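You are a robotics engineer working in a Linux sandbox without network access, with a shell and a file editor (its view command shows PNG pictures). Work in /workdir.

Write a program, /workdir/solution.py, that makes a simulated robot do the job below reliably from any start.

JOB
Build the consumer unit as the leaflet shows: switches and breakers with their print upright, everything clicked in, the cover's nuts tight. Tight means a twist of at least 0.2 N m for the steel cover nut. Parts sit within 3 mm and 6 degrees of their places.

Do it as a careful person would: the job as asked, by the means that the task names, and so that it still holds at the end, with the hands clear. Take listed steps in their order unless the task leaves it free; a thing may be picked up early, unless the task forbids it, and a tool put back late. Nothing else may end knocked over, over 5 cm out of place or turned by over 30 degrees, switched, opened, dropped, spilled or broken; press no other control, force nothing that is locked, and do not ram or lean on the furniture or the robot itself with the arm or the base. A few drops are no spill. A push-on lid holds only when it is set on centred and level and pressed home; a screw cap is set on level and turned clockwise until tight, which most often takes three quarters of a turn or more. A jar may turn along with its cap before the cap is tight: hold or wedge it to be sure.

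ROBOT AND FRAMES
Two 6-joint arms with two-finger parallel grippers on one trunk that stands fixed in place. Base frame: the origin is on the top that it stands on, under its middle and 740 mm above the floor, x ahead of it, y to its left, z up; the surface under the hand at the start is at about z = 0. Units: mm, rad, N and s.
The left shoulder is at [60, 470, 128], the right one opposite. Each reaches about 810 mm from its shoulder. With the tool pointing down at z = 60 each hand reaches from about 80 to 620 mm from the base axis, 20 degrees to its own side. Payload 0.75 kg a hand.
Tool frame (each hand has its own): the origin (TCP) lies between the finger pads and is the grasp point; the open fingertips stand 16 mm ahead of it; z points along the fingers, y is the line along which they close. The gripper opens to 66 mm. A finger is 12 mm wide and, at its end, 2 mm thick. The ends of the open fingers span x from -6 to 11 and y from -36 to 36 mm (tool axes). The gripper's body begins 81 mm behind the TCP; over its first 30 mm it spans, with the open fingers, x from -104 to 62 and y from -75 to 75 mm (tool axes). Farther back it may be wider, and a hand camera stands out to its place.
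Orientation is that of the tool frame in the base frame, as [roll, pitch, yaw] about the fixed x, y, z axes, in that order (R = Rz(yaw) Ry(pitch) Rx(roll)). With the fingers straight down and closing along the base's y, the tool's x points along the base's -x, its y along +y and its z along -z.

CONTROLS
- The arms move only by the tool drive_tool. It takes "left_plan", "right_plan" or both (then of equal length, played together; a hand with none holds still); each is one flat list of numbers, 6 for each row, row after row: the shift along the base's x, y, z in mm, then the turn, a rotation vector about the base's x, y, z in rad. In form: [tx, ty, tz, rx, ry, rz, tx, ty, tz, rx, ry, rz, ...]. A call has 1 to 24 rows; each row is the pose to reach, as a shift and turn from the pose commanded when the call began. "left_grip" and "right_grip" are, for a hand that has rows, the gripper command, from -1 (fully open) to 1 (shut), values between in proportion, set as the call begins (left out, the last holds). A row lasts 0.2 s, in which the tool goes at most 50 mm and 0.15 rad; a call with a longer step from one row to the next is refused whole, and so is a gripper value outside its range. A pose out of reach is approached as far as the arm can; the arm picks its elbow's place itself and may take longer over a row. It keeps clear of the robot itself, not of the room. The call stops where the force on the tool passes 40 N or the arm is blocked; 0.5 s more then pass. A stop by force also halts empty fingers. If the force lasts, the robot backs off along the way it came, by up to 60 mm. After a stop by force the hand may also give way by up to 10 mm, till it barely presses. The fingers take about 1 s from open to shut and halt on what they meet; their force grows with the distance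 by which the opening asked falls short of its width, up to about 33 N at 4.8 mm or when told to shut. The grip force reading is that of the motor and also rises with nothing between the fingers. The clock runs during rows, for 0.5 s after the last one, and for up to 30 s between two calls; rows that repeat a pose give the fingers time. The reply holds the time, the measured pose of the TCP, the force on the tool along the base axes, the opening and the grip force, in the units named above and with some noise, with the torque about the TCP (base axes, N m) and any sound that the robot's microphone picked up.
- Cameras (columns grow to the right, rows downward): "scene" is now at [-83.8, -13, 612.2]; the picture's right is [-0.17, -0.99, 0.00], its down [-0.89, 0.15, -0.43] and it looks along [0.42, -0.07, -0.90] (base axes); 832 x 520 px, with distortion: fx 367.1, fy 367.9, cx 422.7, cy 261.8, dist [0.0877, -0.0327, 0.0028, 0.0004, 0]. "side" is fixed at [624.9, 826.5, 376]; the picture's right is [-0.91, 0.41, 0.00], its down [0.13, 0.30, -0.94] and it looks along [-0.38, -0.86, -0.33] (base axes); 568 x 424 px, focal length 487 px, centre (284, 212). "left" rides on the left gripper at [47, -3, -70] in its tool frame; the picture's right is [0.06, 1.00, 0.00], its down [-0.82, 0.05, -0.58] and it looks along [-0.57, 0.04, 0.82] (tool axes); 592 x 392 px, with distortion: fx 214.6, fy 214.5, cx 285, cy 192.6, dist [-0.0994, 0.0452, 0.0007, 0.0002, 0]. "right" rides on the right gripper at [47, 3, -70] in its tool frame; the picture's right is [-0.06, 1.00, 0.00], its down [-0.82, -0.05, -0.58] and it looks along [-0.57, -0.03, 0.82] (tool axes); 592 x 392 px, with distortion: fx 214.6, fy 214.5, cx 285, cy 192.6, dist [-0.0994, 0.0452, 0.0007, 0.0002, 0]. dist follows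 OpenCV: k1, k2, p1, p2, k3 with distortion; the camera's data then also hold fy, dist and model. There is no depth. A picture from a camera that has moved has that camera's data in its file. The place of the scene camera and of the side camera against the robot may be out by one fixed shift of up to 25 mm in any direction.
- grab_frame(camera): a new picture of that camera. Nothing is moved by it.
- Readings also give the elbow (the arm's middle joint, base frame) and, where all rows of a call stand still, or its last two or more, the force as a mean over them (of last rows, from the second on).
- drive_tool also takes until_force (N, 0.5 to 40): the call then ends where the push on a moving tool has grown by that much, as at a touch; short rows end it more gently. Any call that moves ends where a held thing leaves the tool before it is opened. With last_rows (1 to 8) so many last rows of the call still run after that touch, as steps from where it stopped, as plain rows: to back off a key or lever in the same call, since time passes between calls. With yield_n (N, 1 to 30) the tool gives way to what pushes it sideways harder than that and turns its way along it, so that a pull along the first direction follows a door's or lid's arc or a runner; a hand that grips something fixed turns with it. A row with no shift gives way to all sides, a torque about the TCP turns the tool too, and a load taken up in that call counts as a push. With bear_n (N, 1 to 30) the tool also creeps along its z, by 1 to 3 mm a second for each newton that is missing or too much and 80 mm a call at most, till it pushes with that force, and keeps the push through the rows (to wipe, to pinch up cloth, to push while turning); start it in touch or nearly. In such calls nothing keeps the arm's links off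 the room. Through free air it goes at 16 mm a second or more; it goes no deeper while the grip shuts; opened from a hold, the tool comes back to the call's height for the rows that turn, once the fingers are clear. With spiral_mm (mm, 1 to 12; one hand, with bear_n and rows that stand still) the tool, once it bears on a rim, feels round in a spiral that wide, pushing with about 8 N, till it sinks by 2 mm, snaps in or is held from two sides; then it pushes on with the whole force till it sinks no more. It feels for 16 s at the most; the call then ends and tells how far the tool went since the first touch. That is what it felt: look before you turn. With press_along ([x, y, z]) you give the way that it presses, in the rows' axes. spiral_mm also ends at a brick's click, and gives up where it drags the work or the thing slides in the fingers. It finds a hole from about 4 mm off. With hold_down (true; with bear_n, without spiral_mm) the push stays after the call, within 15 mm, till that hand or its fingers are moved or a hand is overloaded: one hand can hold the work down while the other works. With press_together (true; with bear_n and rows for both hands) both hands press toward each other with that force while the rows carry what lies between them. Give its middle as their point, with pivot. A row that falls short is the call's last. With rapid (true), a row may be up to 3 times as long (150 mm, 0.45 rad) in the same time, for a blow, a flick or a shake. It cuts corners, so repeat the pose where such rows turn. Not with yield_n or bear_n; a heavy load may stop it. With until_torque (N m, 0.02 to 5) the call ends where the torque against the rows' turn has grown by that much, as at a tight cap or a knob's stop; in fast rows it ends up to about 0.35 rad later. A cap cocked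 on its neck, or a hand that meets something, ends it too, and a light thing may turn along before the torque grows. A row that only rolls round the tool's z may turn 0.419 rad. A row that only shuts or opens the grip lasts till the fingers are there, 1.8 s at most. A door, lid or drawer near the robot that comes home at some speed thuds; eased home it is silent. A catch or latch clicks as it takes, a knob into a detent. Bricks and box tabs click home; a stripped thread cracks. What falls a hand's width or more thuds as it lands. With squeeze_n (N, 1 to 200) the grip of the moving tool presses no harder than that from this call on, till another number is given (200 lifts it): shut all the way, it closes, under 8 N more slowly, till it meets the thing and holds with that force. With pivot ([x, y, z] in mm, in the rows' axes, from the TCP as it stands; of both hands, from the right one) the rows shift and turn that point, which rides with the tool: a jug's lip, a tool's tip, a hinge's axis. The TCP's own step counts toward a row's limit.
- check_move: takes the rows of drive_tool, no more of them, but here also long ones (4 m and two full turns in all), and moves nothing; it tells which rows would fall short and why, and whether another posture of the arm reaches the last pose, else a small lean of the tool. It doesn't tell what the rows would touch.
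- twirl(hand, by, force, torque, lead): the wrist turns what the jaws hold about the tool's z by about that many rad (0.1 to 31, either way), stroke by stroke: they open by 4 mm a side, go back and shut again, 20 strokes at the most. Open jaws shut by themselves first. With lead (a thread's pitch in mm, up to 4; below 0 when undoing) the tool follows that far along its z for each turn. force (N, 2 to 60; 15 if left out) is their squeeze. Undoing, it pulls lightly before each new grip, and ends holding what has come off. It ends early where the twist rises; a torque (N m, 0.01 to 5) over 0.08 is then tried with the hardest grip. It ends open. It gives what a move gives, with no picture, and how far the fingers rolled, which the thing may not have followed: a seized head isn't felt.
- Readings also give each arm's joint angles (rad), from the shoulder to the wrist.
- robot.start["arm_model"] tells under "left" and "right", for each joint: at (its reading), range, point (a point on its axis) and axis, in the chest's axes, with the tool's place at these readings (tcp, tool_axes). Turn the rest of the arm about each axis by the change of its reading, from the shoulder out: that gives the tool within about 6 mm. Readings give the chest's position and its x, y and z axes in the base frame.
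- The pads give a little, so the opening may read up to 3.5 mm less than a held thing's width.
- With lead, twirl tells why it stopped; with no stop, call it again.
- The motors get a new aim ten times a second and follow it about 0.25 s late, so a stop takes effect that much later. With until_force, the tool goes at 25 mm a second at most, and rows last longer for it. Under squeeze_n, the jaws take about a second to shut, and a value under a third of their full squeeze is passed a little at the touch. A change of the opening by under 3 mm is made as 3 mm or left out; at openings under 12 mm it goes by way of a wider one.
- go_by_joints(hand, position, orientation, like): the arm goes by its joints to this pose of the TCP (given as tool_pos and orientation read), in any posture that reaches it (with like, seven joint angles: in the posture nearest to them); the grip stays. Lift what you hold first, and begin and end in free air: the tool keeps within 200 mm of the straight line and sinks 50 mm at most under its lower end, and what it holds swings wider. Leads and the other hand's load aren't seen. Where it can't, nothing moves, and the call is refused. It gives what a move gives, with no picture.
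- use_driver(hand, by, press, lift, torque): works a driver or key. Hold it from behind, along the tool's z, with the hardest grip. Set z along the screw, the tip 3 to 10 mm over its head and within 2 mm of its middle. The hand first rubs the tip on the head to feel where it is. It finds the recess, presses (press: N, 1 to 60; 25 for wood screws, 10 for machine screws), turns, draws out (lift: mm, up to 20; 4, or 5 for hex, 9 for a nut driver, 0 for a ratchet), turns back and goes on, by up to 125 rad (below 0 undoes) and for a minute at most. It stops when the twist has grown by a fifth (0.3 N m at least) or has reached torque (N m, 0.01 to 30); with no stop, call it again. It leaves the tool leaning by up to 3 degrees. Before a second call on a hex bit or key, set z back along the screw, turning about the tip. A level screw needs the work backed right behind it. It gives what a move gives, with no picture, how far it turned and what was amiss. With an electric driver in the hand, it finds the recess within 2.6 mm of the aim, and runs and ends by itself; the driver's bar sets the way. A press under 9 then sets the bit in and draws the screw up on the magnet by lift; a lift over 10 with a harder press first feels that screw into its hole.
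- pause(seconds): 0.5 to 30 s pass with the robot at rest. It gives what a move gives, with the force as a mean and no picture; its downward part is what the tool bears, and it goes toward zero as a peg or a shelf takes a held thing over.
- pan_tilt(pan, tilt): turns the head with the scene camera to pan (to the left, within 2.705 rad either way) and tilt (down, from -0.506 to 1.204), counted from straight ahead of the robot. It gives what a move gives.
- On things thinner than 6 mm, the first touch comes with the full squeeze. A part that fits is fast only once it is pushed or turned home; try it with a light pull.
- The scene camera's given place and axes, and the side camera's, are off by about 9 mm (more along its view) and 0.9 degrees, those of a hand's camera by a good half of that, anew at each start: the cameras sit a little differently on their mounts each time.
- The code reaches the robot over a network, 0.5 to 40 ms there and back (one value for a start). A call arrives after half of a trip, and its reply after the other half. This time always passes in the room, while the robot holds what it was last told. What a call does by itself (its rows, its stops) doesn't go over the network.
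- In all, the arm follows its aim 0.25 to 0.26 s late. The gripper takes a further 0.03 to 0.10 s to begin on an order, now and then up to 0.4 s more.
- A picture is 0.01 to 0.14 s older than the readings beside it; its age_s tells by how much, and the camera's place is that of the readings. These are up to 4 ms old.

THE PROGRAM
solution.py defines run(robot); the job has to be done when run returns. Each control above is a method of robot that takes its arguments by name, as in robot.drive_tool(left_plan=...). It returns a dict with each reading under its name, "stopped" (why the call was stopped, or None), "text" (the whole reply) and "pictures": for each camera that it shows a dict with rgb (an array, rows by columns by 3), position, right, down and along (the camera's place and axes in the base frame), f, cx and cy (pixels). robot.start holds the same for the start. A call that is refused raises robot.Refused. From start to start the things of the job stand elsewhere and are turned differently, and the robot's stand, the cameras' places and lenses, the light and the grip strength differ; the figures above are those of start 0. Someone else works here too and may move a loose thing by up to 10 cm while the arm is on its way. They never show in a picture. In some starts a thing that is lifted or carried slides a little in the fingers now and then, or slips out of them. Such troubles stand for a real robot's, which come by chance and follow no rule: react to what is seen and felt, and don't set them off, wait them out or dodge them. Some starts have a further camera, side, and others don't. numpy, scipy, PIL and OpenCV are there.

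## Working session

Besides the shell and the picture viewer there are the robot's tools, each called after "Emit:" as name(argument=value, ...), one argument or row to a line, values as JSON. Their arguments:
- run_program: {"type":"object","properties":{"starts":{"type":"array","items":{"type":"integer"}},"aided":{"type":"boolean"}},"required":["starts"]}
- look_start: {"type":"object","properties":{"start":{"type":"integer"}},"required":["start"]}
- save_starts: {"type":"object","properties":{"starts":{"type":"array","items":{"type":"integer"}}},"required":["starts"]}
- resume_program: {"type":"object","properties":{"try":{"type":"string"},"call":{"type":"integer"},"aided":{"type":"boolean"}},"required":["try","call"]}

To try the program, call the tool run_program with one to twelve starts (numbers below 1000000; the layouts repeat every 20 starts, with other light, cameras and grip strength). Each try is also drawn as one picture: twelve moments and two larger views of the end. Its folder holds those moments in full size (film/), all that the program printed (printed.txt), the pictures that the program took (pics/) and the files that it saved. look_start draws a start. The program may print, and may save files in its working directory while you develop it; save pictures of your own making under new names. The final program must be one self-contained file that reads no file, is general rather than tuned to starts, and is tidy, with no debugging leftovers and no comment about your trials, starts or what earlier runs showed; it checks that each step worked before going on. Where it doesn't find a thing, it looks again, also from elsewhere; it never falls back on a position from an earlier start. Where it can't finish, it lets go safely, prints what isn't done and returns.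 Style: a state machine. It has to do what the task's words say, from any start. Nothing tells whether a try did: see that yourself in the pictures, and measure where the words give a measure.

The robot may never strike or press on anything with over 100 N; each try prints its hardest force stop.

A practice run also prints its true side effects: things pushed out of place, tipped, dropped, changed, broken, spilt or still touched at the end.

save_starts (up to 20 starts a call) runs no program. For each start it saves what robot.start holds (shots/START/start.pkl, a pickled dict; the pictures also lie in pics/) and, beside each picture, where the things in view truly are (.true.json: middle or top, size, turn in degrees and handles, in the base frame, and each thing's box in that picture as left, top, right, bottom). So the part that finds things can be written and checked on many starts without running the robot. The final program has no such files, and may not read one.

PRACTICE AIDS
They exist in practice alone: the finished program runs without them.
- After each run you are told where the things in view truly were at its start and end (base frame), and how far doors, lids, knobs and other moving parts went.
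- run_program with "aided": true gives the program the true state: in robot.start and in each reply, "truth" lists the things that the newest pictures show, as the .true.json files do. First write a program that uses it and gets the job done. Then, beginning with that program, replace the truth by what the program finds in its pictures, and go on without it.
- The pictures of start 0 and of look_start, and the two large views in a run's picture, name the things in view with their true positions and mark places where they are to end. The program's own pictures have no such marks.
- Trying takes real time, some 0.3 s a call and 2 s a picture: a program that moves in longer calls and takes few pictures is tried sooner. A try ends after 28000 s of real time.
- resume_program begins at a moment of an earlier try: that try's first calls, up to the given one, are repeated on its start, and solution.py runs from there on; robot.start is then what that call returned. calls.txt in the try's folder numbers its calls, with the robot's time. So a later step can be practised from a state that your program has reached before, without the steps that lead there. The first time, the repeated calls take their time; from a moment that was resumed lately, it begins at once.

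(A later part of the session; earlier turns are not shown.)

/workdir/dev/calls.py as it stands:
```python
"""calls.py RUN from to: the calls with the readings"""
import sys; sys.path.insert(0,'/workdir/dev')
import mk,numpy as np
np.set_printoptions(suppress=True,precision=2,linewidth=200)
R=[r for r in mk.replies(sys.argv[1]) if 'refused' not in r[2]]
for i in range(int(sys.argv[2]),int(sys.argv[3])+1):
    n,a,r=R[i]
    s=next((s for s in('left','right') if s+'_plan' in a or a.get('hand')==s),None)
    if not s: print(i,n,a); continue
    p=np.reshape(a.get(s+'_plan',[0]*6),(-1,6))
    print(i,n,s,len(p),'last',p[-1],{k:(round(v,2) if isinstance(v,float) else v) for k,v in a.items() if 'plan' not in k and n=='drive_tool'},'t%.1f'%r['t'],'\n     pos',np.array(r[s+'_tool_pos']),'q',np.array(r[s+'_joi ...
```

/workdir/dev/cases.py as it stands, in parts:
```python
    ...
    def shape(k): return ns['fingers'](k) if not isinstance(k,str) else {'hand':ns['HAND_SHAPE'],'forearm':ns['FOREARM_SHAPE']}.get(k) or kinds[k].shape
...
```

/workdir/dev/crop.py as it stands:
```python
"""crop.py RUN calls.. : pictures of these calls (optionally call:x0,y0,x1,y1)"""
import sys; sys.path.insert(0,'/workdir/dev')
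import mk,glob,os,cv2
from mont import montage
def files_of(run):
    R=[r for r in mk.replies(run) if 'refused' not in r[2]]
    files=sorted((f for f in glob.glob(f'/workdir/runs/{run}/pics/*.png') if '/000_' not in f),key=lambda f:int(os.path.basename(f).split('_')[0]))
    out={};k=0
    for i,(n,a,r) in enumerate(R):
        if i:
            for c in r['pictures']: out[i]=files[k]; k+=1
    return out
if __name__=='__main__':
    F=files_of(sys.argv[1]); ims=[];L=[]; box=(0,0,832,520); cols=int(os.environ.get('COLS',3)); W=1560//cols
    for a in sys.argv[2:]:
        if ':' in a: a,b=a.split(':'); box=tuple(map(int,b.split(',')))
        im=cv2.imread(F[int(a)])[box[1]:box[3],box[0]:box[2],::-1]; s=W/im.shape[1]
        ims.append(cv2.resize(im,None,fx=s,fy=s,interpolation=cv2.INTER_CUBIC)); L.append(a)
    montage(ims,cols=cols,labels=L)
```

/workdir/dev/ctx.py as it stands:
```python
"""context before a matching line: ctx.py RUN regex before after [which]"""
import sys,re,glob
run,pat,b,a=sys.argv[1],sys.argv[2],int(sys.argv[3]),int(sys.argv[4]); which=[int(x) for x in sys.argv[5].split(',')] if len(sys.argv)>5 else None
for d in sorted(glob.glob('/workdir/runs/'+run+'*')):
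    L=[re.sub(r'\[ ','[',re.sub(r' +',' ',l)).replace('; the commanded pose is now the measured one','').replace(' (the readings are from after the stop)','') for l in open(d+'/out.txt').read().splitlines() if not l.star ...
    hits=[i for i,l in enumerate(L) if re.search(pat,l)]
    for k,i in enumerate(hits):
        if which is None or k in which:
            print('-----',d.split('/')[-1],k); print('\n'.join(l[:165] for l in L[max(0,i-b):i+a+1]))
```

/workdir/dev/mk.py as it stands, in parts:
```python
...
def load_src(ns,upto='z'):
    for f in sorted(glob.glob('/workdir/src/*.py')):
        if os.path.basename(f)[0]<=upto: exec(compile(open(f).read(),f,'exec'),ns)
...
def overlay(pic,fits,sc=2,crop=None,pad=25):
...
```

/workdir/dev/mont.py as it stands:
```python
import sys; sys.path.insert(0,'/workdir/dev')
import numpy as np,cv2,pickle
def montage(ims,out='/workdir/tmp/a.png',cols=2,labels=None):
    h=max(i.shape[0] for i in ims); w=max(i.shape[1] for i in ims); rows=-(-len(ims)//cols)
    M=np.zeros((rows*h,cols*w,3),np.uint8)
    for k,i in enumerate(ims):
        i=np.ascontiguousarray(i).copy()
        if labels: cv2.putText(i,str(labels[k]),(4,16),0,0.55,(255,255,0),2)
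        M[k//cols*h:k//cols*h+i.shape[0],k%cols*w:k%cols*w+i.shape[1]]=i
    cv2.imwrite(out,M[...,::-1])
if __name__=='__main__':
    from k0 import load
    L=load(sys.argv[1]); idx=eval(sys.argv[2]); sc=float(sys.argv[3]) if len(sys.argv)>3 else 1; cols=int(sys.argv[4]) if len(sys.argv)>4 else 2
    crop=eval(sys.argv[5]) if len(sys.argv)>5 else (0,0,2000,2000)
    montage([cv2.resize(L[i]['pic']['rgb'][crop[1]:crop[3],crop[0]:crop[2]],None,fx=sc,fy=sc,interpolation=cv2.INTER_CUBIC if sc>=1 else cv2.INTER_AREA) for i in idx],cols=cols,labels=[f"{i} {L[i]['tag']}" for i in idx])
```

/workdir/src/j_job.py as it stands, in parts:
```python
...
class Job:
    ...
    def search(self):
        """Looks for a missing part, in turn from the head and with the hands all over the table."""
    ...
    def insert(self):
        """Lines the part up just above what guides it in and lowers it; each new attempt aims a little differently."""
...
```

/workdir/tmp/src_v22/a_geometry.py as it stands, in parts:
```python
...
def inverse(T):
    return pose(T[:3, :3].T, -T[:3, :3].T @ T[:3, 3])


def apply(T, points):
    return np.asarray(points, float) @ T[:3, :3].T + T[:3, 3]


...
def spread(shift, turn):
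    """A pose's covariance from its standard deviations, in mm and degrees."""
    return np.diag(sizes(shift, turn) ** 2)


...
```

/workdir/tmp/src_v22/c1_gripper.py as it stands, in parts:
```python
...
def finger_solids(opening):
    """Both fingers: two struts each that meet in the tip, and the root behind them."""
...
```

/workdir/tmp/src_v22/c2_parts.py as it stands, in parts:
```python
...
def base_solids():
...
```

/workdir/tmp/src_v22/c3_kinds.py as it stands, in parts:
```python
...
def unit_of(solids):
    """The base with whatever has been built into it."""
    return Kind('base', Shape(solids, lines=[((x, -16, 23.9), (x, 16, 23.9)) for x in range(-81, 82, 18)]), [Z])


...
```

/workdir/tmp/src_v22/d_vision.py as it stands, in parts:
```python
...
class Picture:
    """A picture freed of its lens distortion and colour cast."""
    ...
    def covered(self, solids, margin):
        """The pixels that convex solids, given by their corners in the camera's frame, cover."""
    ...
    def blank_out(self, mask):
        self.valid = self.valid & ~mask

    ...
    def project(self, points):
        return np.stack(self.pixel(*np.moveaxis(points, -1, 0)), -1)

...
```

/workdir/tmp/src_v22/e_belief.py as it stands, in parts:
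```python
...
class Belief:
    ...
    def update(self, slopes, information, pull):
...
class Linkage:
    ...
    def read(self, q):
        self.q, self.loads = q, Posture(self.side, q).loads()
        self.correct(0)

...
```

```bash
cd /workdir; cat tmp/harv/log.txt; cat dev/mock.py | head -120; python3 dev/ctx.py 023_start104 "slipped off|nut has left|left the tool" 22 3 | cut -c1-140 | tail -32
```

```text
"""kinematic mock: python3 dev/mock.py N.. runs the whole job on tmp/sceneN.pkl with oracle vision"""
import os,sys,pickle,time,traceback,io,contextlib
os.environ['OMP_NUM_THREADS']=os.environ['OPENBLAS_NUM_THREADS']='1'
sys.path.insert(0,'/workdir/dev')
import mk,numpy as np
from scipy.spatial.transform import Rotation
def make(N):
    ns={'START':N}; mk.load_src(ns); G=type('G',(),ns); G=type('G',(),{k:staticmethod(v) if callable(v) and not isinstance(v,type) else v for k,v in ns.items() if not k.startswith('__')})
    start=pickle.load(open(f'/workdir/shots/{N%20}/start.pkl','rb')); rng=np.random.default_rng(N)
    class Robot:
        class Refused(Exception): pass
        def __init__(s):
            s.start=start; s.n=0; s.t=0; s.truth=None; s.pics=0; s.lag=G.Lag(); s.job=None
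            s.cmd={a:G.pose(Rotation.from_euler('xyz',start[a+'_orientation']).as_matrix(),start[a+'_tool_pos']) for a in ('left','right')}
            s.q={a:G.joints_for(a,T) for a,T in s.cmd.items()}; s.w={'left':66.,'right':66.}; s.heard=''
        def go(s,a,T):
            aim=G.joints_for(a,T); loads=G.Posture(a,aim).loads()
            lo,hi=aim-s.lag.at(loads,np.ones(6)),aim-s.lag.at(loads,-np.ones(6)); q=np.clip(s.q[a],lo,hi)
            s.q[a]=q+(q!=s.q[a])*rng.normal(size=6)*0.002
        def reply(s):
            s.n+=1; r={'t':s.t,'stopped':None,'text':s.heard,'pictures':{}}; s.heard=''
            for a in s.q:
                T=G.Posture(a,s.q[a]).tool; r.update({a+'_tool_pos':T[:3,3],a+'_orientation':Rotation.from_matrix(T[:3,:3]).as_euler('xyz'),a+'_force':[0,0,0],a+'_ft_torque':[0,0,0],a+'_gripper_width':s.w[a],a+'_grasp_force':0})
            return r
        def drive_tool(s,**k):
            for a in s.q:
                if a+'_plan' in k:
                    rows=np.reshape(k[a+'_plan'],(-1,6)); T0=last=s.cmd[a]; assert len(rows)<=24
                    for row in rows:
                        T=G.nudged(T0,row); d=G.difference(T,last); assert np.linalg.norm(d[:3])<=50 and np.linalg.norm(d[3:])<=(.15 if np.linalg.norm(d[:3])>1e-6 else .419),d
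                        s.go(a,T); last=T
                    s.cmd[a]=last; dt=0.2*len(rows)+.5
                    if a+'_grip' in k:
                        w=(1-k[a+'_grip'])*33; m=s.job.move; dt+=0.5
                        s.w[a]=w if w>1 else (m.taker.grip if m.taker and m.taker.arm.side==a else m.grip).width-1
            s.t+=dt; return s.reply()
        def go_by_joints(s,hand,position,orientation,like):
            s.cmd[hand]=G.pose(Rotation.from_euler('xyz',orientation).as_matrix(),position); s.go(hand,s.cmd[hand]); s.t+=2; return s.reply()
        def twirl(s,**k): s.t+=20; s.w[k['hand']]=34; s.heard='stopped: the twist rose'; return s.reply()
        def pause(s,seconds): s.t+=seconds; return s.reply()
        def pan_tilt(s,**k): s.t+=1; return s.reply()
    R=ns['ROBOT']=Robot(); exec(open('/workdir/dev/hooks.py').read(),ns)
    class FakeView:
        def __init__(s,*a): pass
        def track(s,*a,**k): return True
        def find_again(s,*a,**k): return True
        def take_stock(s,*a,**k): pass
        def follow_up(s,*a,**k): pass
        def surface(s,*a): return type('S',(),{'match':1})
        def sight(s,*a,**k): return type('S',(),{'good':False})
        def best_way_round(s,a,b): return a
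    def look(self,*a,**k): R.pics+=1; return FakeView()
    G.Rig.look=G.Rig.overview=look
    def fakebear(self,f): R.t+=1.1; self.rig.heard_click=True
    G.Arm.bear=fakebear
    G.Arm.wring=lambda self,t: True
    roll=G.Arm.roll
    G.Arm.roll=lambda self,to,*a,**k: roll(self,to,*a,**k) or (to>1 and R.job.spent['tighten']>2)
    job=R.job=G.Job(R); kinds={k.name:k for f in G.FAMILIES+((G.BENCH,G.BASE),) for k in f}; sc=job.scene
    for name,T in pickle.load(open(f'/workdir/tmp/scene{N}.pkl','rb')):
        th=G.Thing(sc.belief,kinds[name],T,G.spread((.01,.01,5),.01) if kinds[name].entry else G.spread(.01,.01))
        if name in('bench','base'): setattr(sc,name,th)
        elif G.on_table(th.middle): sc.parts.append(th); sc.settle(th)
    def prepare():
        for a in job.rig.arms: a.jump(a.home); a.calibrated=True
        return job.choose
    job.prepare=prepare
    def skip():
        print('SKIP',job.wanted.name); sc.steps.pop(0); job.spent.clear(); job.seating=False
        for a in job.rig.arms:
            if a.held: sc.parts.remove(a.held); a.held=None; R.w[a.side]=66; a.jump(a.home)
        return job.choose if sc.steps else None
    job.search=job.recover=skip
    return ns,G,job,R
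if __name__=='__main__':
    for N in map(int,sys.argv[1:]):
        ns,G,job,R=make(N); buf=io.StringIO(); c=time.process_time()
        with contextlib.redirect_stdout(buf):
            try: job.run()
            except Exception: traceback.print_exc(file=sys.stdout)
        txt=buf.getvalue(); open(f'/workdir/tmp/mock{N}.txt','w').write(txt); line=''
        for l in txt.splitlines():
            if l.startswith('== inspect'): line+=' | '+l.split(None,4)[4][:4]+' '
            elif l.startswith('   ->'): w=l.split(); line+={'pick':'p','set_down':'d','hand_over':'h','seat':'S'}.get(w[1],w[1])+w[2][0].upper()+l.split('tilt ')[1].split()[0]+' '
            elif l.startswith(('Setback','SKIP')) or 'Error' in l: line+='<'+l[:70]+'> '
        print(N,'t%.0f calls %d pics %d cpu %.0f'%(R.t,R.n,R.pics,time.process_time()-c),line,flush=True)
== regrip #944 t1462 nut
 !! #945 drive_tool stopped in row 3 (left hand): the held thing left the tool []
 bear 0 read [1.9 -2.1 1.6] |3| moved [3.4 -3.1 2.8] stopped in row 3 (left hand): the held thing left the tool
 moor [0.0 0.1 0.0|-0.0 0.0 0.1] [2.6 -0.3 1.4] 
 align [11.6 -3.1 -4.1|-0.4 2.1 5.3] -> [-0.0 -1.3 -1.4|0.2 -0.3 5.3] 2 nudges
----- 023_start104 3
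 track #929 nut m0.96 c0.80 n125 [0.3 0.1 -0.1|0.5 0.9 0.2] 
 is_in True [-0.1 -0.1 2.9|-0.0 -1.0 0.0] 
 align [0.1 0.1 -1.4|-0.1 -0.6 3.1] -> [-0.7 -0.1 0.3|-0.2 -1.0 2.7] 1 nudges
 shut 24.6
== tighten #931 t1423 nut
 bear 4 read [0.4 -1.3 4.4] |5| moved [0.0 0.0 0.0] 
 roll 0.00 -> 0.00 twist 0.09 pos [370.6 173.2 102.2] f [-2.0 0.5 0.2] w 24.6
 roll 2.78 -> 2.78 twist 0.13 pos [371.7 172.5 101.8] f [2.8 -3.1 3.5] w 24.4
== regrip #934 t1436 nut
 bear 0 read [-3.1 3.3 -5.9] |7| moved [-0.0 -0.0 -0.0] 
 align [1.0 -1.1 0.1|0.3 -0.8 5.5] -> [1.0 -1.1 0.1|0.3 -0.8 5.5] 0 nudges
 track #939 base m0.89 c0.89 n127 [1.1 1.1 1.8|0.2 -0.7 0.4] err[5.8 -1.9 4.1] tilt 0/0
 track #939 nut m0.93 c0.80 n118 [0.3 0.1 -0.0|0.1 0.1 0.1] 
 is_in True [-0.2 -0.1 2.0|-0.0 -0.1 0.0] 
 align [1.6 -0.6 -1.4|0.2 -1.3 3.7] -> [0.7 -0.3 -1.0|0.5 -0.4 4.1] 1 nudges
 shut 24.8
== tighten #941 t1446 nut
 bear 4 read [1.4 -0.9 5.4] |6| moved [0.0 0.0 0.1] 
 roll 0.00 -> 0.00 twist 0.14 pos [369.8 174.2 102.4] f [-1.3 0.7 2.3] w 24.8
 roll 2.78 -> 2.78 twist 0.10 pos [378.0 170.2 101.9] f [6.7 -6.0 0.6] w 22.8
== regrip #944 t1462 nut
 !! #945 drive_tool stopped in row 3 (left hand): the held thing left the tool []
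 bear 0 read [1.9 -2.1 1.6] |3| moved [3.4 -3.1 2.8] stopped in row 3 (left hand): the held thing left the tool
 moor [0.0 0.1 0.0|-0.0 0.0 0.1] [2.6 -0.3 1.4] 
 align [11.6 -3.1 -4.1|-0.4 2.1 5.3] -> [-0.0 -1.3 -1.4|0.2 -0.3 5.3] 2 nudges
 !! #950 drive_tool ['heard: pop']
```

```bash
cd /workdir; python3 dev/ctx.py 023_start104 "regrip #944" 0 32 | cut -c1-130 | tail -28; python3 dev/calls.py 023_start104 941 951 | cut -c1-220; COLS=4 python3 dev/crop.py 023_start104 929:150,60,450,300 939 951 2>&1 | tail -1
```

```text
 !! #950 drive_tool ['heard: pop']
 track #951 base m0.89 c0.88 n142 [2.4 7.4 1.4|0.7 -0.2 -2.3] err[5.6 -1.9 4.1] tilt 0/0
 track #951 nut m0.93 c0.92 n109 [0.4 -0.1 -1.3|1.8 2.2 0.1] 
 is_in True [-0.2 -0.0 0.0|-0.5 -2.7 0.0] 
 short [17.5 10.3 -7.5]
Setback: the left arm is held up
== recover #952 t1471 nut
== survey #953 t1474 
 track #954 base m0.90 c0.91 n135 [0.3 0.1 -0.0|0.0 -0.0 -0.3] err[5.6 -2.0 4.1] tilt 0/0
== inspect #954 t1474 nut
 adopt #957 nut m0.95 c0.88 n97 [382.0 170.9 84.7] 
 -> pick left grip z [0.0 0.0 -1.0] w 26 tilt 8 at [384.3 170.9 101.0] tight 6.3 q [-40.0 23.0 82.0 -5.0 81.0 -143.0]
== pick #957 t1478 nut
 track #959 base m0.94 c0.91 n127 [-0.4 -0.3 0.6|0.2 0.0 -0.3] err[5.4 -1.8 4.1] tilt 0/0
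 track #959 nut m0.91 c0.72 n126 [-0.1 -1.3 -1.5|-5.7 1.9 0.2] 
 track #962 nut m0.98 c0.87 n135 [-0.3 0.0 0.5|1.4 0.3 0.1] 
 align [-0.7 1.4 -2.0|1.6 -0.2 -0.1] -> [-0.7 1.4 -2.0|1.6 -0.2 -0.1] 0 nudges
 track #964 nut m0.98 c0.89 n143 [-0.3 -0.1 0.1|0.4 -0.1 0.4] 
 align [-0.2 0.3 -4.7|0.4 0.4 -0.0] -> [-0.2 -0.1 0.3|0.1 0.1 -0.2] 3 nudges
 shut 24.6
== regrip #968 t1490 nut
 bear 0 read [4.1 -3.3 0.7] |5| moved [0.0 0.0 0.0] 
 align [-0.9 -0.8 0.5|-3.7 -0.2 -3.4] -> [0.8 0.5 -1.7|-1.0 -0.2 -1.5] 1 nudges
 track #973 base m0.84 c0.82 n129 [0.1 0.5 0.5|0.0 -0.2 0.4] err[5.6 -1.7 4.2] tilt 0/0
 track #973 nut m0.96 c0.78 n121 [0.4 0.1 0.2|0.7 -0.1 0.5] 
 is_in True [-0.2 -0.1 0.1|-0.7 -0.0 0.0] 
 align [0.5 0.2 -1.3|-0.9 -0.6 -0.7] -> [-1.0 -0.1 0.1|-0.8 -0.9 -0.5] 1 nudges
 shut 24.8
941 drive_tool left 1 last [0. 0. 0. 0. 0. 0.] {'left_grip': 1.0} t1445.5 
     pos [365.5 178.8 103.3] q [0.75 0.28 0.   1.61 0.03 1.26 2.75] f [5.4, -4.9, 0.0] tq [-0.08, 0.27, -0.03] w 24.8  
942 drive_tool left 3 last [-0.91  0.07 -9.07  0.01  0.02  0.  ] {} t1446.6 
     pos [365.5 178.8 103.4] q [0.75 0.28 0.   1.61 0.03 1.26 2.75] f [1.4, -0.9, 5.4] tq [0.05, 0.16, 0.0] w 24.8  
943 drive_tool left 24 last [ 0.    0.    0.   -0.08 -0.05 -2.76] {'until_torque': 0.2} t1454.3 
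     pos [364.9 179.5 102.8] q [ 0.74  0.28  0.    1.62  0.04  1.26 -0.  ] f [-1.3, 0.7, 2.3] tq [-0.2, 0.1, 0.15] w 24.8  
944 drive_tool left 24 last [ 0.    0.    0.   -0.08 -0.05 -2.78] {'until_torque': 0.2} t1461.6 
     pos [371.4 177.  102. ] q [ 0.74  0.29  0.    1.61  0.03  1.24 -2.78] f [6.7, -6.0, 0.6] tq [0.21, -0.03, 0.1] w 22.8  
945 drive_tool left 3 last [ 7.86 -3.73  6.14 -0.02 -0.03  0.02] {} t1463.2 
     pos [374.9 174.  104.6] q [ 0.74  0.29  0.    1.6   0.03  1.23 -2.78] f [1.9, -2.1, 1.6] tq [0.07, 0.05, 0.01] w 0.0 stopped in row 3 (left hand): the held thing left the tool; the commanded pose is now the measured
946 drive_tool left 1 last [0. 0. 0. 0. 0. 0.] {'left_grip': 0.02} t1464.3 
     pos [376.6 178.7 104.9] q [ 0.73  0.29  0.    1.6   0.02  1.24 -2.78] f [1.7, 1.2, 3.3] tq [-0.01, 0.12, 0.01] w 31.5  
947 go_by_joints left 1 last [0 0 0 0 0 0] {} t1465.1 
     pos [376.6 178.8 104.9] q [ 0.73  0.29  0.    1.6   0.02  1.24 -2.78] f [2.6, -0.3, 1.4] tq [-0.1, -0.07, -0.16] w 31.5  
948 drive_tool left 2 last [-13.91   5.1   -5.89   0.03   0.05  -0.  ] {} t1466.0 
     pos [364.9 180.1 102.6] q [ 0.75  0.29  0.    1.61  0.03  1.27 -2.77] f [5.6, -3.1, 1.9] tq [-0.07, -0.1, -0.04] w 32.0  
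949 drive_tool left 7 last [0.   0.   0.   0.08 0.04 2.77] {} t1468.0 
     pos [361.8 179.4 101.1] q [ 0.75  0.29  0.    1.61  0.03  1.27 -0.01] f [4.0, -3.7, 0.6] tq [0.09, -0.03, -0.13] w 32.0  
950 drive_tool left 7 last [0.   0.   0.   0.08 0.04 2.77] {} t1469.9 
     pos [356.5 171.8 107.6] q [0.77 0.27 0.   1.62 0.04 1.26 2.77] f [-2.7, -2.0, 3.2] tq [0.04, -0.09, -0.21] w 31.5  ['heard: pop']
951 grab_frame {'camera': 'left'}
```

```bash
cd /workdir; cat tmp/harv/log.txt; cat > tmp/n1.py <<'E'
import re,glob,sys,numpy as np
for d in sorted(glob.glob('/workdir/runs/'+sys.argv[1]+'*')):
    L=open(d+'/out.txt').read().splitlines(); line='';h=None;p0=None;al=None
    for l in L:
        if 'is_in' in l: h=float(re.search(r'\[(.*?)\|',l).group(1).split()[2])
        if 'align' in l: al=re.search(r'-> \[(.*?)\|',l).group(1).split()
        m=re.search(r'roll (\S+) -> (\S+) twist (\S+) pos \[(.*?)\] f \[(.*?)\] w (\S+)',l)
        if m:
            p=np.array(m.group(4).split(),float); f=np.array(m.group(5).split(),float)
            if float(m.group(1))==0: p0=p; w0=float(m.group(6)); line+=' | h%.1f z%s '%(h,al[2])
            elif float(m.group(1))==2.78: line+='d%.1f w%.1f'%(np.linalg.norm((p-p0)[:2]),float(m.group(6)))
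        if 'wring' in l: line+=' W'
        if 'BUILT nut' in l or 'give_up' in l: print(d[-3:],line[-150:]); line=''
        if 'pop' in l and line: line+=' POP'
E
python3 tmp/n1.py 023
```

```text
100 9 w24.4 | h5.6 z-1.0 d2.6 w25.0 | h5.0 z-0.8 d0.5 w24.4 | h4.1 z0.1 d1.6 w24.8 | h3.2 z0.1 d1.5 w24.6 | h2.2 z0.9 d0.6 w24.4 | h1.0 z-0.3 d1.8 w24.4 W
100 24.6 | h4.3 z-0.1 d2.2 w24.6 | h3.5 z-0.4 d0.8 w24.8 | h2.8 z-0.7 d1.0 w24.4 | h2.1 z-0.5 d1.9 w25.0 | h1.5 z-0.6 d0.2 w24.4 | h0.6 z-1.1 d3.7 w24.4 W
101 4.8 | h5.4 z1.0 d1.4 w24.0 | h4.2 z0.3 d0.2 w24.8 | h4.0 z-0.0 d0.3 w24.4 | h3.5 z-0.4 d2.4 w24.8 | h2.6 z0.5 d0.5 w24.4 POP | h2.1 z-0.1 d0.3 w24.8 W
101 24.8 | h4.1 z-1.0 d0.4 w24.4 | h3.4 z-0.6 d1.2 w24.8 | h3.1 z-0.1 d1.7 w24.8 | h2.5 z-0.4 d1.4 w24.4 | h1.5 z-1.1 d2.1 w24.8 | h0.3 z-0.2 d0.4 w24.4 W
102 24.3 | h4.7 z-1.2 d1.4 w25.0 | h3.8 z-1.2 d2.2 w24.3 | h2.8 z-1.4 d1.1 w25.0 | h1.7 z-0.3 d1.0 w24.3 | h0.6 z-0.3 d0.5 w25.0 | h-0.3 z0.5 d2.6 w24.6 W
102 w25.0 | h6.0 z-0.8 d0.5 w24.3 | h4.2 z0.4 d3.1 w25.0 | h3.1 z-0.5 d2.5 w24.3 | h2.5 z-0.8 d2.1 w25.0 | h1.8 z-1.1 d0.7 w24.3 | h1.1 z-0.1 d0.1 w24.3 W
103 w24.6 | h4.7 z-0.8 d0.6 w24.4 | h3.9 z-0.8 d2.8 w24.8 | h3.3 z0.1 d2.9 w24.4 | h2.3 z-2.3 d2.5 w24.6 | h1.5 z-0.5 d0.9 w24.6 | h0.8 z-1.5 d0.9 w24.4 W
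103 w24.4 | h3.5 z-0.7 d0.9 w24.6 | h2.8 z-0.6 d0.5 w24.6 | h2.1 z-0.8 d0.9 w24.4 | h2.1 z-0.1 d2.4 w24.8 | h2.3 z0.2 d0.7 w24.4 | h0.8 z-0.9 d1.5 w24.4 W
104 0.0 d2.7 w24.8 | h5.5 z0.2 d4.1 w24.4 | h5.0 z0.3 d1.1 w24.8 | h3.8 z-0.6 d2.4 w24.6 | h2.9 z0.3 d1.3 w24.4 | h2.0 z-1.0 d9.1 w22.8 POP | h0.1 z0.1  W
104  w24.6 | h3.6 z-0.2 d1.9 w24.8 | h2.5 z-0.4 d0.4 w24.4 | h1.8 z-0.4 d0.9 w24.8 | h1.1 z0.1 d0.4 w24.4 | h0.4 z0.2 d1.3 w24.8 | h-0.0 z0.2 d0.8 w24.4 W
105 w25.0 | h4.7 z0.4 d2.3 w24.2 | h3.9 z-0.7 d1.3 w24.7 | h3.0 z-0.9 d1.9 w24.5 | h2.0 z-1.3 d1.3 w24.5 | h1.2 z-0.8 d1.1 w25.0 | h0.1 z-1.3 d0.8 w24.2 W
105 2 w24.5 | h4.7 z0.5 d2.7 w24.7 | h4.7 z0.5 d0.9 w24.5 | h3.9 z0.4 d1.8 w24.7 | h2.5 z-0.8 d0.2 w24.7 | h2.0 z-0.3 d0.3 w24.2 | h0.8 z-0.5 d0.8 w24.5 W
106 9 w24.4 | h5.1 z0.2 d0.4 w24.8 | h4.5 z0.6 d0.4 w24.6 | h3.5 z-0.0 d0.2 w24.5 | h2.8 z-1.2 d0.2 w24.9 | h1.8 z0.3 d0.8 w24.3 | h1.5 z-0.7 d1.0 w24.3 W
106 w24.3 | h3.9 z-1.2 d1.1 w24.9 | h4.0 z-0.3 d0.8 w24.4 | h3.7 z0.3 d0.9 w24.8 | h2.5 z-0.1 d0.9 w24.4 | h2.2 z-0.5 d0.8 w24.7 | h1.3 z-0.3 d1.1 w24.3 W
107 24.4 | h3.9 z0.2 d3.2 w24.8 | h2.6 z0.7 d1.9 w24.4 POP | h2.5 z0.1 d0.8 w24.4 | h2.5 z1.1 d0.4 w25.0 | h1.3 z-0.8 d3.1 w24.8 | h0.2 z-0.9 d3.5 w24.4 W
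107 w24.6 | h5.1 z-0.1 d1.5 w24.8 | h3.9 z0.4 d2.6 w24.8 | h2.7 z-1.1 d2.0 w24.4 | h1.9 z-0.3 d2.4 w25.0 | h1.2 z-0.4 d1.3 w24.4 | h0.7 z-0.2 d2.4 w24.6 W
108  w24.3 | h5.0 z0.1 d1.4 w25.1 | h3.9 z-1.0 d3.5 w24.3 | h3.2 z0.3 d0.8 w24.7 | h2.4 z-0.7 d0.9 w24.7 | h1.8 z-0.6 d1.3 w24.3 | h0.7 z-1.0 d1.1 w24.3 W
108 .2 w24.7 | h4.2 z-1.1 d2.7 w24.7 | h4.4 z-0.2 d0.6 w24.3 | h3.2 z0.0 d1.6 w25.1 | h2.6 z0.1 d0.4 w24.3 | h1.7 z0.8 d0.9 w24.7 | h0.7 z0.9 d2.2 w24.3 W
109  | h5.3 z0.2 d1.7 w24.3 | h4.3 z0.2 d2.1 w24.7 | h3.3 z0.9 d1.4 w24.5 | h3.2 z0.5 d0.5 w24.7 | h2.2 z-0.7 d0.9 w24.5 | h1.2 z0.8 d1.2 w24.9
109 z-0.3 d2.2 w24.3 | h3.8 z0.4 d1.5 w24.9 | h3.5 z0.6 d2.4 w24.3 | h2.3 z-1.1 d1.5 w24.5 | h1.8 z-0.3 d1.4 w24.3 | h1.2 z-0.4 d1.4 w24.9 | h0.4 z-0.6  W
110 4.4 | h6.9 z-1.1 d4.4 w24.6 | h-1.3 z-1.0 d2.7 w24.9 | h-2.7 z0.2 d2.3 w24.1 | h-2.7 z0.6 d1.4 w24.9 | h-2.7 z-0.6 d1.8 w24.1 | h-2.7 z-1.0 d2.2 w24.6
111 w25.0 | h4.9 z-0.6 d2.0 w24.2 | h4.1 z-0.6 d0.4 w25.0 | h3.4 z-0.2 d1.6 w24.3 | h3.4 z0.7 d0.8 w24.8 | h3.2 z-1.0 d1.1 w24.3 | h1.2 z-0.8 d1.5 w24.5 W
111 5.0 | h3.6 z-0.6 d0.8 w24.3 | h2.7 z-0.9 d0.5 w24.6 | h2.4 z-0.2 d2.1 w24.6 | h1.4 z-0.4 d1.0 w24.3 | h0.4 z-1.0 d0.4 w25.0 | h-0.4 z-0.3 d2.6 w24.3 W
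```

```bash
cd /workdir; cat tmp/harv/log.txt; for d in runs/023_*; do echo $d $(grep -o "heard:[^']*" $d/out.txt | sort | uniq -c | tr -s ' ' | tr '\n' ';'); done; grep -h -o "heard:[^']*" runs/0[12]*/out.txt | sort | uniq -c; python3 dev/ctx.py 023_start107 "pop" 14 6 0 | cut -c1-150
```

```text
runs/023_start100 13 heard: snap;
runs/023_start101 1 heard: pop; 13 heard: snap;
runs/023_start102 1 heard: pop; 14 heard: snap;
runs/023_start103 13 heard: snap;
runs/023_start104 1 heard: pop; 13 heard: snap;
runs/023_start105 13 heard: snap;
runs/023_start106 13 heard: snap;
runs/023_start107 2 heard: pop; 13 heard: snap; 1 heard: thud;
runs/023_start108 13 heard: snap;
runs/023_start109 13 heard: snap;
runs/023_start110 13 heard: snap; 2 heard: thud;
runs/023_start111 13 heard: snap; 1 heard: thud;
      5 heard: pop
    194 heard: snap
     10 heard: thud
----- 023_start107 0
 align [5.3 -1.2 2.0|-0.1 -0.6 0.7] -> [3.3 0.9 -2.1|-0.5 0.1 0.1] 6 nudges
 track #609 green br m0.89 c0.96 n166 [0.1 0.1 0.3|0.0 -0.1 0.0] err[-0.0 -5.8 -2.4] tilt 1/3
 track #609 base m0.89 c0.95 n263 [-0.3 0.0 0.1|-0.0 0.0 0.0] err[-1.1 -3.8 3.7] tilt 0/0
 align [3.7 0.9 -1.8|-0.4 -0.0 0.1] -> [4.1 3.2 -0.5|-0.1 -0.2 -0.5] 6 nudges
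 lower [3.4 1.8 2.6|0.1 -0.2 0.1] read [-2.3 -6.6 4.5]
 track #618 green br m0.87 c0.95 n165 [0.2 -0.2 0.3|-0.2 -0.3 0.1] err[-0.5 -5.6 -2.2] tilt 1/2
 track #618 base m0.88 c0.91 n268 [-0.1 0.2 -0.2|-0.0 -0.0 -0.0] err[-1.0 -3.8 3.7] tilt 0/0
 is_in True [3.2 1.5 0.6|-0.2 -0.4 0.3] TRUE in base [73.0 1.0 22.0] tilt 2 yaw -91.0 base [409.0, 27.0, 52.0] -90.0
== press #618 t885 green breaker
 bear 20 read [0.2 -1.3 13.9] |14| moved [-0.3 -0.2 -2.4] 
 !! #620 drive_tool ['heard: snap']
 bear 34 read [8.8 6.2 30.7] |33| moved [-0.1 0.3 -0.4] 
 bear 2 read [5.5 4.4 3.3] |8| moved [0.2 -0.3 0.4] 
== release #621 t889 green breaker
 !! #622 drive_tool ['heard: pop']
== check #623 t892 green breaker
 track #624 base m0.89 c0.95 n246 [0.2 -0.3 0.1|-0.0 0.1 0.0] err[-1.2 -4.0 3.7] tilt 0/0
 track #624 green br m0.93 c0.91 n157 [-1.5 -0.0 0.2|0.2 2.0 0.4] err[-1.5 -3.8 -0.4] tilt 2/0
 BUILT green breaker [-1.5 -0.0 0.2|0.2 2.0 0.4] TRUE in base [72.0 0.0 20.0] tilt 0 yaw -90.0 base [409.0, 27.0, 52.0] -90.0
== survey #624 t892 
== inspect #625 t892 blanking module
```

```bash
cd /workdir; sleep 200; cat tmp/harv/log.txt; python3 dev/ctx.py 023_start107 "pop" 42 0 0 | cut -c1-130 | head -30; sed -n 1,60p dev/mk.py
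```

```text
023_start107 404 1048
023_start110 468 1271
----- 023_start107 0
 track #573 green br m0.93 c0.95 n295 [-0.1 0.1 -0.0|0.0 -0.4 -0.1] err[-2.3 -2.2 0.2] tilt 86/86
 align [0.5 1.4 -0.6|-0.1 0.6 0.0] -> [0.5 1.4 -0.6|-0.1 0.6 0.0] 0 nudges
 track #575 green br m0.91 c0.97 n332 [-0.1 0.1 0.3|-0.0 0.0 0.0] err[-2.3 -2.2 0.2] tilt 86/86
 align [1.0 1.7 -2.4|-0.4 0.2 -0.1] -> [0.5 0.3 -0.3|0.0 0.5 -0.2] 1 nudges
 shut 44.1
 track #579 green br m0.93 c0.97 n318 [-0.2 -0.1 -0.4|0.1 -0.2 -0.3] err[-0.8 -1.9 0.5] tilt 85/85
 -> set_down right grip z [0.7 0.0 -0.7] w 44.8 tilt 44 at [272.6 -174.3 77.6] tight 30.0 q [75.0 17.0 108.0 -42.0 77.0 129.0]
== set_down #579 t835 green breaker
 track #581 green br m0.96 c0.97 n292 [-0.4 0.0 0.3|0.1 0.6 0.1] err[-1.5 -3.7 0.0] tilt 1/0
 align [0.7 -1.3 -0.5|-0.4 0.1 -0.3] -> [0.7 -1.3 -0.5|-0.4 0.1 -0.3] 0 nudges
 lower [1.0 -2.0 2.7|-0.2 -0.3 -0.4] read [-2.6 -4.8 6.3]
 track #587 green br m0.97 c0.98 n243 [-0.2 -0.2 0.0|0.2 0.9 -1.1] err[-0.9 -2.8 0.1] tilt 0/0
 -> pick right grip z [-0.3 0.0 -1.0] w 44.8 tilt 15 at [285.5 -186.9 76.1] tight 30.0 q [43.0 9.0 110.0 17.0 64.0 72.0]
== pick #587 t849 green breaker
 track #589 green br m0.97 c0.92 n218 [-1.0 -0.9 -0.9|-0.0 -1.1 -0.2] err[-2.4 -2.0 0.1] tilt 0/0
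 track #592 green br m0.94 c0.94 n229 [-0.7 -0.1 0.1|-0.0 1.0 0.2] err[-2.2 -2.3 0.1] tilt 0/0
 align [0.8 0.2 -0.7|-0.1 -0.8 0.5] -> [0.8 0.2 -0.7|-0.1 -0.8 0.5] 0 nudges
 track #594 green br m0.90 c0.95 n251 [0.0 0.1 -0.2|0.0 0.3 0.1] err[-2.1 -2.3 0.1] tilt 0/0
 align [-0.6 0.4 -2.0|-0.0 -0.3 0.1] -> [-0.5 0.9 0.8|0.1 -0.1 0.2] 1 nudges
 shut 44.1
 track #598 green br m0.89 c0.95 n183 [1.8 0.6 -0.9|0.8 -1.4 1.1] err[-0.8 -3.5 -0.8] tilt 2/1
 -> seat right grip z [-0.3 -0.0 -1.0] w 44.8 tilt 16 at [408.2 -55.2 95.1] tight 7.7 q [46.0 32.0 71.0 13.0 67.0 133.0]
== seat #598 t863 green breaker
 track #600 green br m0.85 c0.95 n174 [0.4 0.6 -1.3|0.6 -0.2 -0.2] err[0.1 -5.9 -3.4] tilt 0/1
 track #600 base m0.84 c0.92 n227 [0.9 -0.4 -0.1|-0.3 -0.3 -0.4] err[-1.0 -4.0 3.7] tilt 0/0
== insert #601 t870 green breaker
 track #602 green br m0.89 c0.95 n168 [0.8 0.1 0.1|0.0 -0.7 0.4] err[-0.7 -5.2 -2.8] tilt 1/2
 track #602 base m0.88 c0.92 n262 [-0.1 -0.2 -0.3|0.0 -0.1 -0.0] err[-1.1 -3.9 3.7] tilt 0/0
 align [5.3 -1.2 2.0|-0.1 -0.6 0.7] -> [3.3 0.9 -2.1|-0.5 0.1 0.1] 6 nudges
"""loads the src parts as one namespace"""
import glob,sys,pickle,os,re
sys.path.insert(0,'/workdir/dev')
def source(upto='z'):
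    return ''.join(open(f).read() for f in sorted(glob.glob('/workdir/src/*.py')) if os.path.basename(f)[0]<=upto)
def load_src(ns,upto='z'):
    for f in sorted(glob.glob('/workdir/src/*.py')):
        if os.path.basename(f)[0]<=upto: exec(compile(open(f).read(),f,'exec'),ns)
def load(run):
    import cv2,numpy as np
    L=pickle.load(open(f'/workdir/runs/{run}/log.pkl','rb'))
    for e in L: e['pic']['rgb']=cv2.imdecode(np.frombuffer(e['pic']['rgb'],np.uint8),1)[...,::-1].copy()
    return L
def overlay(pic,fits,sc=2,crop=None,pad=25):
    import cv2,numpy as np
    im=cv2.resize(np.clip(pic.rgb,0,255).astype(np.uint8),None,fx=sc,fy=sc,interpolation=cv2.INTER_CUBIC); allp=[]
    for f in fits:
        o=f.outline
        if not len(o): continue
        px=pic.project(o.points@f.pose[:3,:3].T+f.pose[:3,3]); allp.append(px)
        hits=getattr(f,'hits',np.zeros(len(px)))
        if len(hits)!=len(px): hits=np.zeros(len(px))
        for p,hh,w in zip(px,hits,o.weight):
            c=((0,255,0) if w>.5 else (0,220,255)) if hh>.5 else (255,0,255)
            cv2.circle(im,tuple(np.round(((p+.5)*sc-.5)*8).astype(int)),7,c,-1,cv2.LINE_AA,3)
    if crop=='auto' and allp:
        a=np.vstack(allp); lo=np.maximum(a.min(0)-pad,0); hi=a.max(0)+pad; crop=(*lo,*hi)
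    if crop is not None and crop!='auto': im=im[int(crop[1]*sc):int(crop[3]*sc),int(crop[0]*sc):int(crop[2]*sc)]
    return im
def replies(run):
    out=[]; f=open(f'/workdir/runs/{run}/replies.pkl','rb')
    while True:
        try: out.append(pickle.load(f))
        except Exception: return out
```

```bash
cd /workdir; cat > dev/hv.py <<'E'
"""offline use of harvested sightings"""
import os,sys,pickle,glob,copy
os.environ['OMP_NUM_THREADS']=os.environ['OPENBLAS_NUM_THREADS']='1'
sys.path.insert(0,'/workdir/dev')
import mk,cv2,numpy as np
from mont import montage
ns={}; mk.load_src(ns); globals().update({k:v for k,v in ns.items() if k[0]!='_'})
np.set_printoptions(suppress=True,precision=1,linewidth=200,floatmode='fixed')
KINDS={k.name:k for f in FAMILIES+((BASE,),) for k in f}
def load(run): return pickle.load(open(f'/workdir/tmp/harv/{run}.pkl','rb'))
@functools.lru_cache(None)
def unit_after(n): return unit_of(base_solids()+[(apply(seat,c),p) for k,seat in STEPS[:n] for c,p in k.shape.solids])
def kind_(e,name): return unit_after(17-e['left']) if name=='base' else KINDS[name]
def picture(e):
    p=Picture(dict(e['shot'],rgb=cv2.imread(e['file'])[...,::-1].copy()),e['gains'])
    if e['opening'] is not None: p.blank_out(p.covered([apply(inverse(e['camlocal']),c) for c,_ in finger_solids(e['opening'])],3))
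    return p
def others(e): return [(kind_(e,n).shape,T) for n,T in e['others']]
def fs(d): return '[%.1f %.1f %.1f|%.1f %.1f %.1f]'%(*d[:3],*np.degrees(d[3:]))
def tile(pic,f,size=(520,380),pad=20,gamma=None):
    a=pic.project(apply(f.pose,f.shape.hull)); lo=np.clip(a.min(0)-pad,0,(pic.width-30,pic.height-30)); hi=np.clip(a.max(0)+pad,lo+30,(pic.width,pic.height))
    sc=min(size[0]/(hi-lo)[0],size[1]/(hi-lo)[1],6); q=copy.copy(pic)
    if gamma: q.rgb=(np.clip(pic.rgb,0,255)/255)**gamma*255
    return mk.overlay(q,[f],sc,(*lo,*hi))[:size[1],:size[0]]
E
cat > tmp/e1.py <<'E'
import sys; sys.path.insert(0,'/workdir/dev')
from hv import *
H=load(sys.argv[1]); ims=[];L=[]
for e in H:
    if e['n'] in map(int,sys.argv[2:]) and e['kind']!='base':
        p=picture(e); f=Fit(p,KINDS[e['kind']].shape,e['after'],spread(.05,.02),others(e)); ims.append(tile(p,f,(780,520))); L.append('%d m%.2f'%(e['n'],f.match))
        print(e['n'],e['kind'],'eye in part',inverse(e['after'])[:3,3])
montage(ims,cols=2,labels=L)
E
python3 tmp/e1.py 023_start107 594 598 600 609
```

```text
594 green breaker eye in part [-16.9   6.8 146.3]
598 green breaker eye in part [-15.8   8.1 144.8]
600 green breaker eye in part [-15.6   8.9 146.1]
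609 green breaker eye in part [-14.4   9.1 145.9]
```

View /workdir/tmp/a.png

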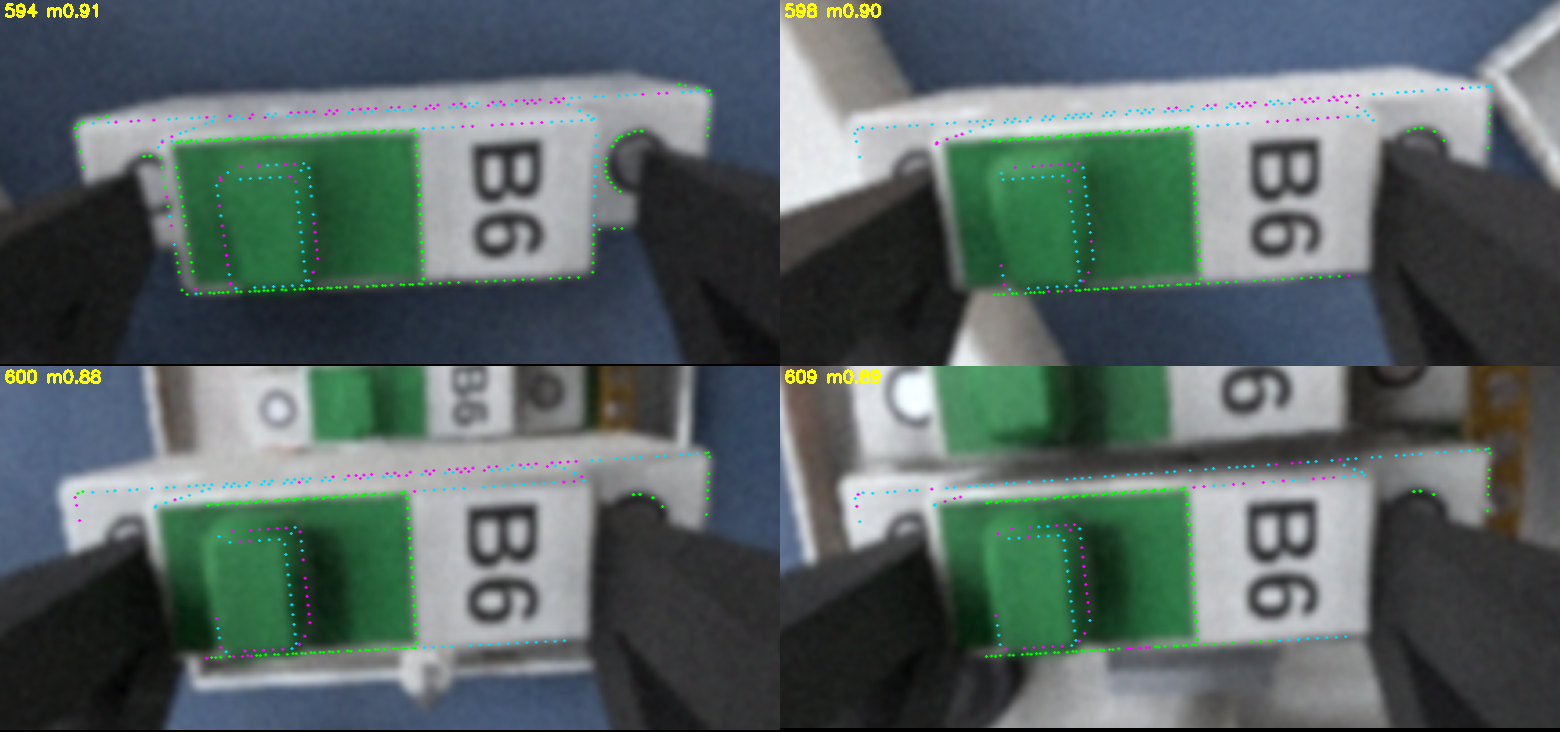

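```bash
cd /workdir; cat src/b_solids.py | sed -n 40,159p; cat tmp/harv/log.txt
```

```text
    """A convex profile of radius and z, turned about the upright through x, y."""
    angles = np.arange(sides) * 2 * pi / sides
    wider = 1 + (pi / sides) ** 2 / 3
    return np.array([(x + r * wider * math.cos(a), y + r * wider * math.sin(a), z)
                     for r, z in profile for a in angles]), material


def ring(x, y, profile, material, sides=16):
    angles = np.arange(sides + 1) * 2 * pi / sides
    wider = 1 + (pi / sides) ** 2 / 3
    return [(np.array([(x + r * wider * math.cos(a), y + r * wider * math.sin(a), z)
                       for r, z in profile for a in angles[i:i + 2]]), material) for i in range(sides)]


def blocks_of(solids):
    """The lowest and highest corner of each solid that is more than a coat of paint."""
    return np.array([(corners.min(0), corners.max(0)) for corners, _ in solids if np.ptp(corners, axis=0).min() > 1.5])


def facets(corners):
    """The planes, the edges and the triangles of a convex solid."""
    hull = ConvexHull(corners)
    planes, of_triangle = [], []
    for equation in hull.equations:
        same = [i for i, p in enumerate(planes) if np.abs(p - equation).max() < 1e-5]
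        of_triangle.append(same[0] if same else len(planes))
        if not same:
            planes.append(equation)
    edges = []
    for i, (triangle, neighbours) in enumerate(zip(hull.simplices, hull.neighbors)):
        for k, j in enumerate(neighbours):
            if i < j and of_triangle[i] != of_triangle[j]:
                edges.append((corners[np.delete(triangle, k)], hull.equations[i, :3], hull.equations[j, :3]))
    return np.array(planes), edges, [(corners[t], e[:3]) for t, e in zip(hull.simplices, hull.equations)]


class Shape:
    """A union of convex solids, with points spread over its edges, its faces and lines drawn on top."""

    def __init__(self, solids, pitch=1.2, lowest=-np.inf, lines=()):
        def strewn(a, b, left, right):
            n = max(1, round(norm(b - a) / pitch))
            return [(*(a + (b - a) * (i + 0.5) / n), *((b - a) / n), *left, *right) for i in range(n)]

        planes, first, paint, face_rows = [], [], [], []
        edge_rows = [row for ends in lines for row in strewn(*np.array(ends, float), UP, UP)]
        draw = np.random.default_rng(0)
        for corners, material in solids:
            own, edges, triangles = facets(corners)
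            first.append(len(paint))
            planes.append(own)
            paint += [MATERIAL[material]] * len(own)
            for ends, left, right in edges:
                edge_rows += strewn(*ends, left, right)
            for (a, b, c), normal in triangles:
                n = int(norm(np.cross(b - a, c - a)) / 2 / (2.5 * pitch) ** 2 + draw.random())
                face_rows += [(*p, *normal, MATERIAL[material])
                              for p in draw.dirichlet((1, 1, 1), n) @ np.array([a, b, c])]
        self.solids = solids
        self.planes = np.vstack(planes).astype(np.float32)
        self.first, self.paint = np.array(first), np.array(paint)
        self.corners = np.vstack([corners for corners, _ in solids])
        self.low, self.high = self.corners.min(0), self.corners.max(0)
        self.middle, self.radius = (self.low + self.high) / 2, norm(self.high - self.low) / 2
        self.solid_middle = np.array([(c.min(0) + c.max(0)) / 2 for c, _ in solids])
        self.solid_radius = np.array([norm(c.max(0) - c.min(0)) / 2 for c, _ in solids])
        self.hull = self.corners[ConvexHull(self.corners).vertices]
        edge_rows, face_rows = np.array(edge_rows), np.array(face_rows)
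        edge_rows = edge_rows[(self.distance(edge_rows[:, :3]) > -0.05) & (edge_rows[:, 2] > lowest)]
        face_rows = face_rows[self.distance(face_rows[:, :3] + 0.05 * face_rows[:, 3:6]) > 0]
        # Any first few of the face points are a fair sample, with more than their share on small patches.
        counts = np.bincount(face_rows[:, 6].astype(int))[face_rows[:, 6].astype(int)]
        face_rows = face_rows[np.argsort(draw.random(len(face_rows)) * counts ** 0.5)]
        self.edge, self.run, self.left, self.right = np.split(edge_rows, 4, axis=1)
        self.drawn = (self.left == self.right).all(1)
        self.sharp = self.drawn | ((self.left * self.right).sum(1) < math.cos(radians(28)))
        self.edge_lot = np.arange(len(self.edge)) * 0.6180339887 % 1
        self.face, self.face_normal = face_rows[:, :3], face_rows[:, 3:6]
        self.face_paint, self.face_area = face_rows[:, 6].astype(int), (2.5 * pitch) ** 2

    def distance(self, points):
        """Roughly how far points lie outside the shape; below zero inside."""
        return functools.reduce(np.minimum, ((planes[:, :3] @ points.T + planes[:, 3:]).max(0)
                                             for planes in np.split(self.planes, self.first[1:])))

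    def cast(self, eye, rays):
        """Where unit rays from the eye first meet the shape: the distance and the plane."""
        depth, plane = np.full(len(rays), np.inf, np.float32), np.zeros(len(rays), int)
        offset = self.solid_middle - eye
        along = rays @ offset.T
        near = ((offset ** 2).sum(1) - along ** 2 < self.solid_radius ** 2) & (along > -self.solid_radius)
        ends = np.append(self.first[1:], len(self.planes))
        heights = self.planes[:, :3] @ eye + self.planes[:, 3]
        for k in np.flatnonzero(near.any(0)):
            which, own = np.flatnonzero(near[:, k]), slice(self.first[k], ends[k])
            slope = self.planes[own, :3] @ rays[which].T + 1e-12
            at = -heights[own, None] / slope
            entering = np.where(slope < 0, at, -np.inf)
            enter, leave = entering.max(0), np.where(slope > 0, at, np.inf).min(0)
            hit = (enter < leave) & (enter > 0) & (enter < depth[which])
            depth[which[hit]] = enter[hit]
            plane[which[hit]] = entering[:, hit].argmax(0) + self.first[k]
        return depth, plane


def cast(placed, rays):
    """Casts unit rays from a camera into shapes placed in its frame: distance, material, normal."""
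    depth, paint = np.full(len(rays), np.inf, np.float32), np.full(len(rays), NOTHING)
    normal = np.zeros((len(rays), 3))
    for shape, T in placed:
        middle = apply(T, shape.middle)
        along = rays @ middle
        which = np.flatnonzero((middle @ middle - along ** 2 < shape.radius ** 2) & (along > -shape.radius))
        if len(which):
            reach, plane = shape.cast(-T[:3, :3].T @ T[:3, 3], rays[which] @ T[:3, :3])
            nearer = reach < depth[which]
            which, plane = which[nearer], plane[nearer]
            depth[which], paint[which] = reach[nearer], shape.paint[plane]
            normal[which] = shape.planes[plane, :3] @ T[:3, :3].T
    return depth, paint, normal
023_start107 404 1048
023_start110 468 1271
```

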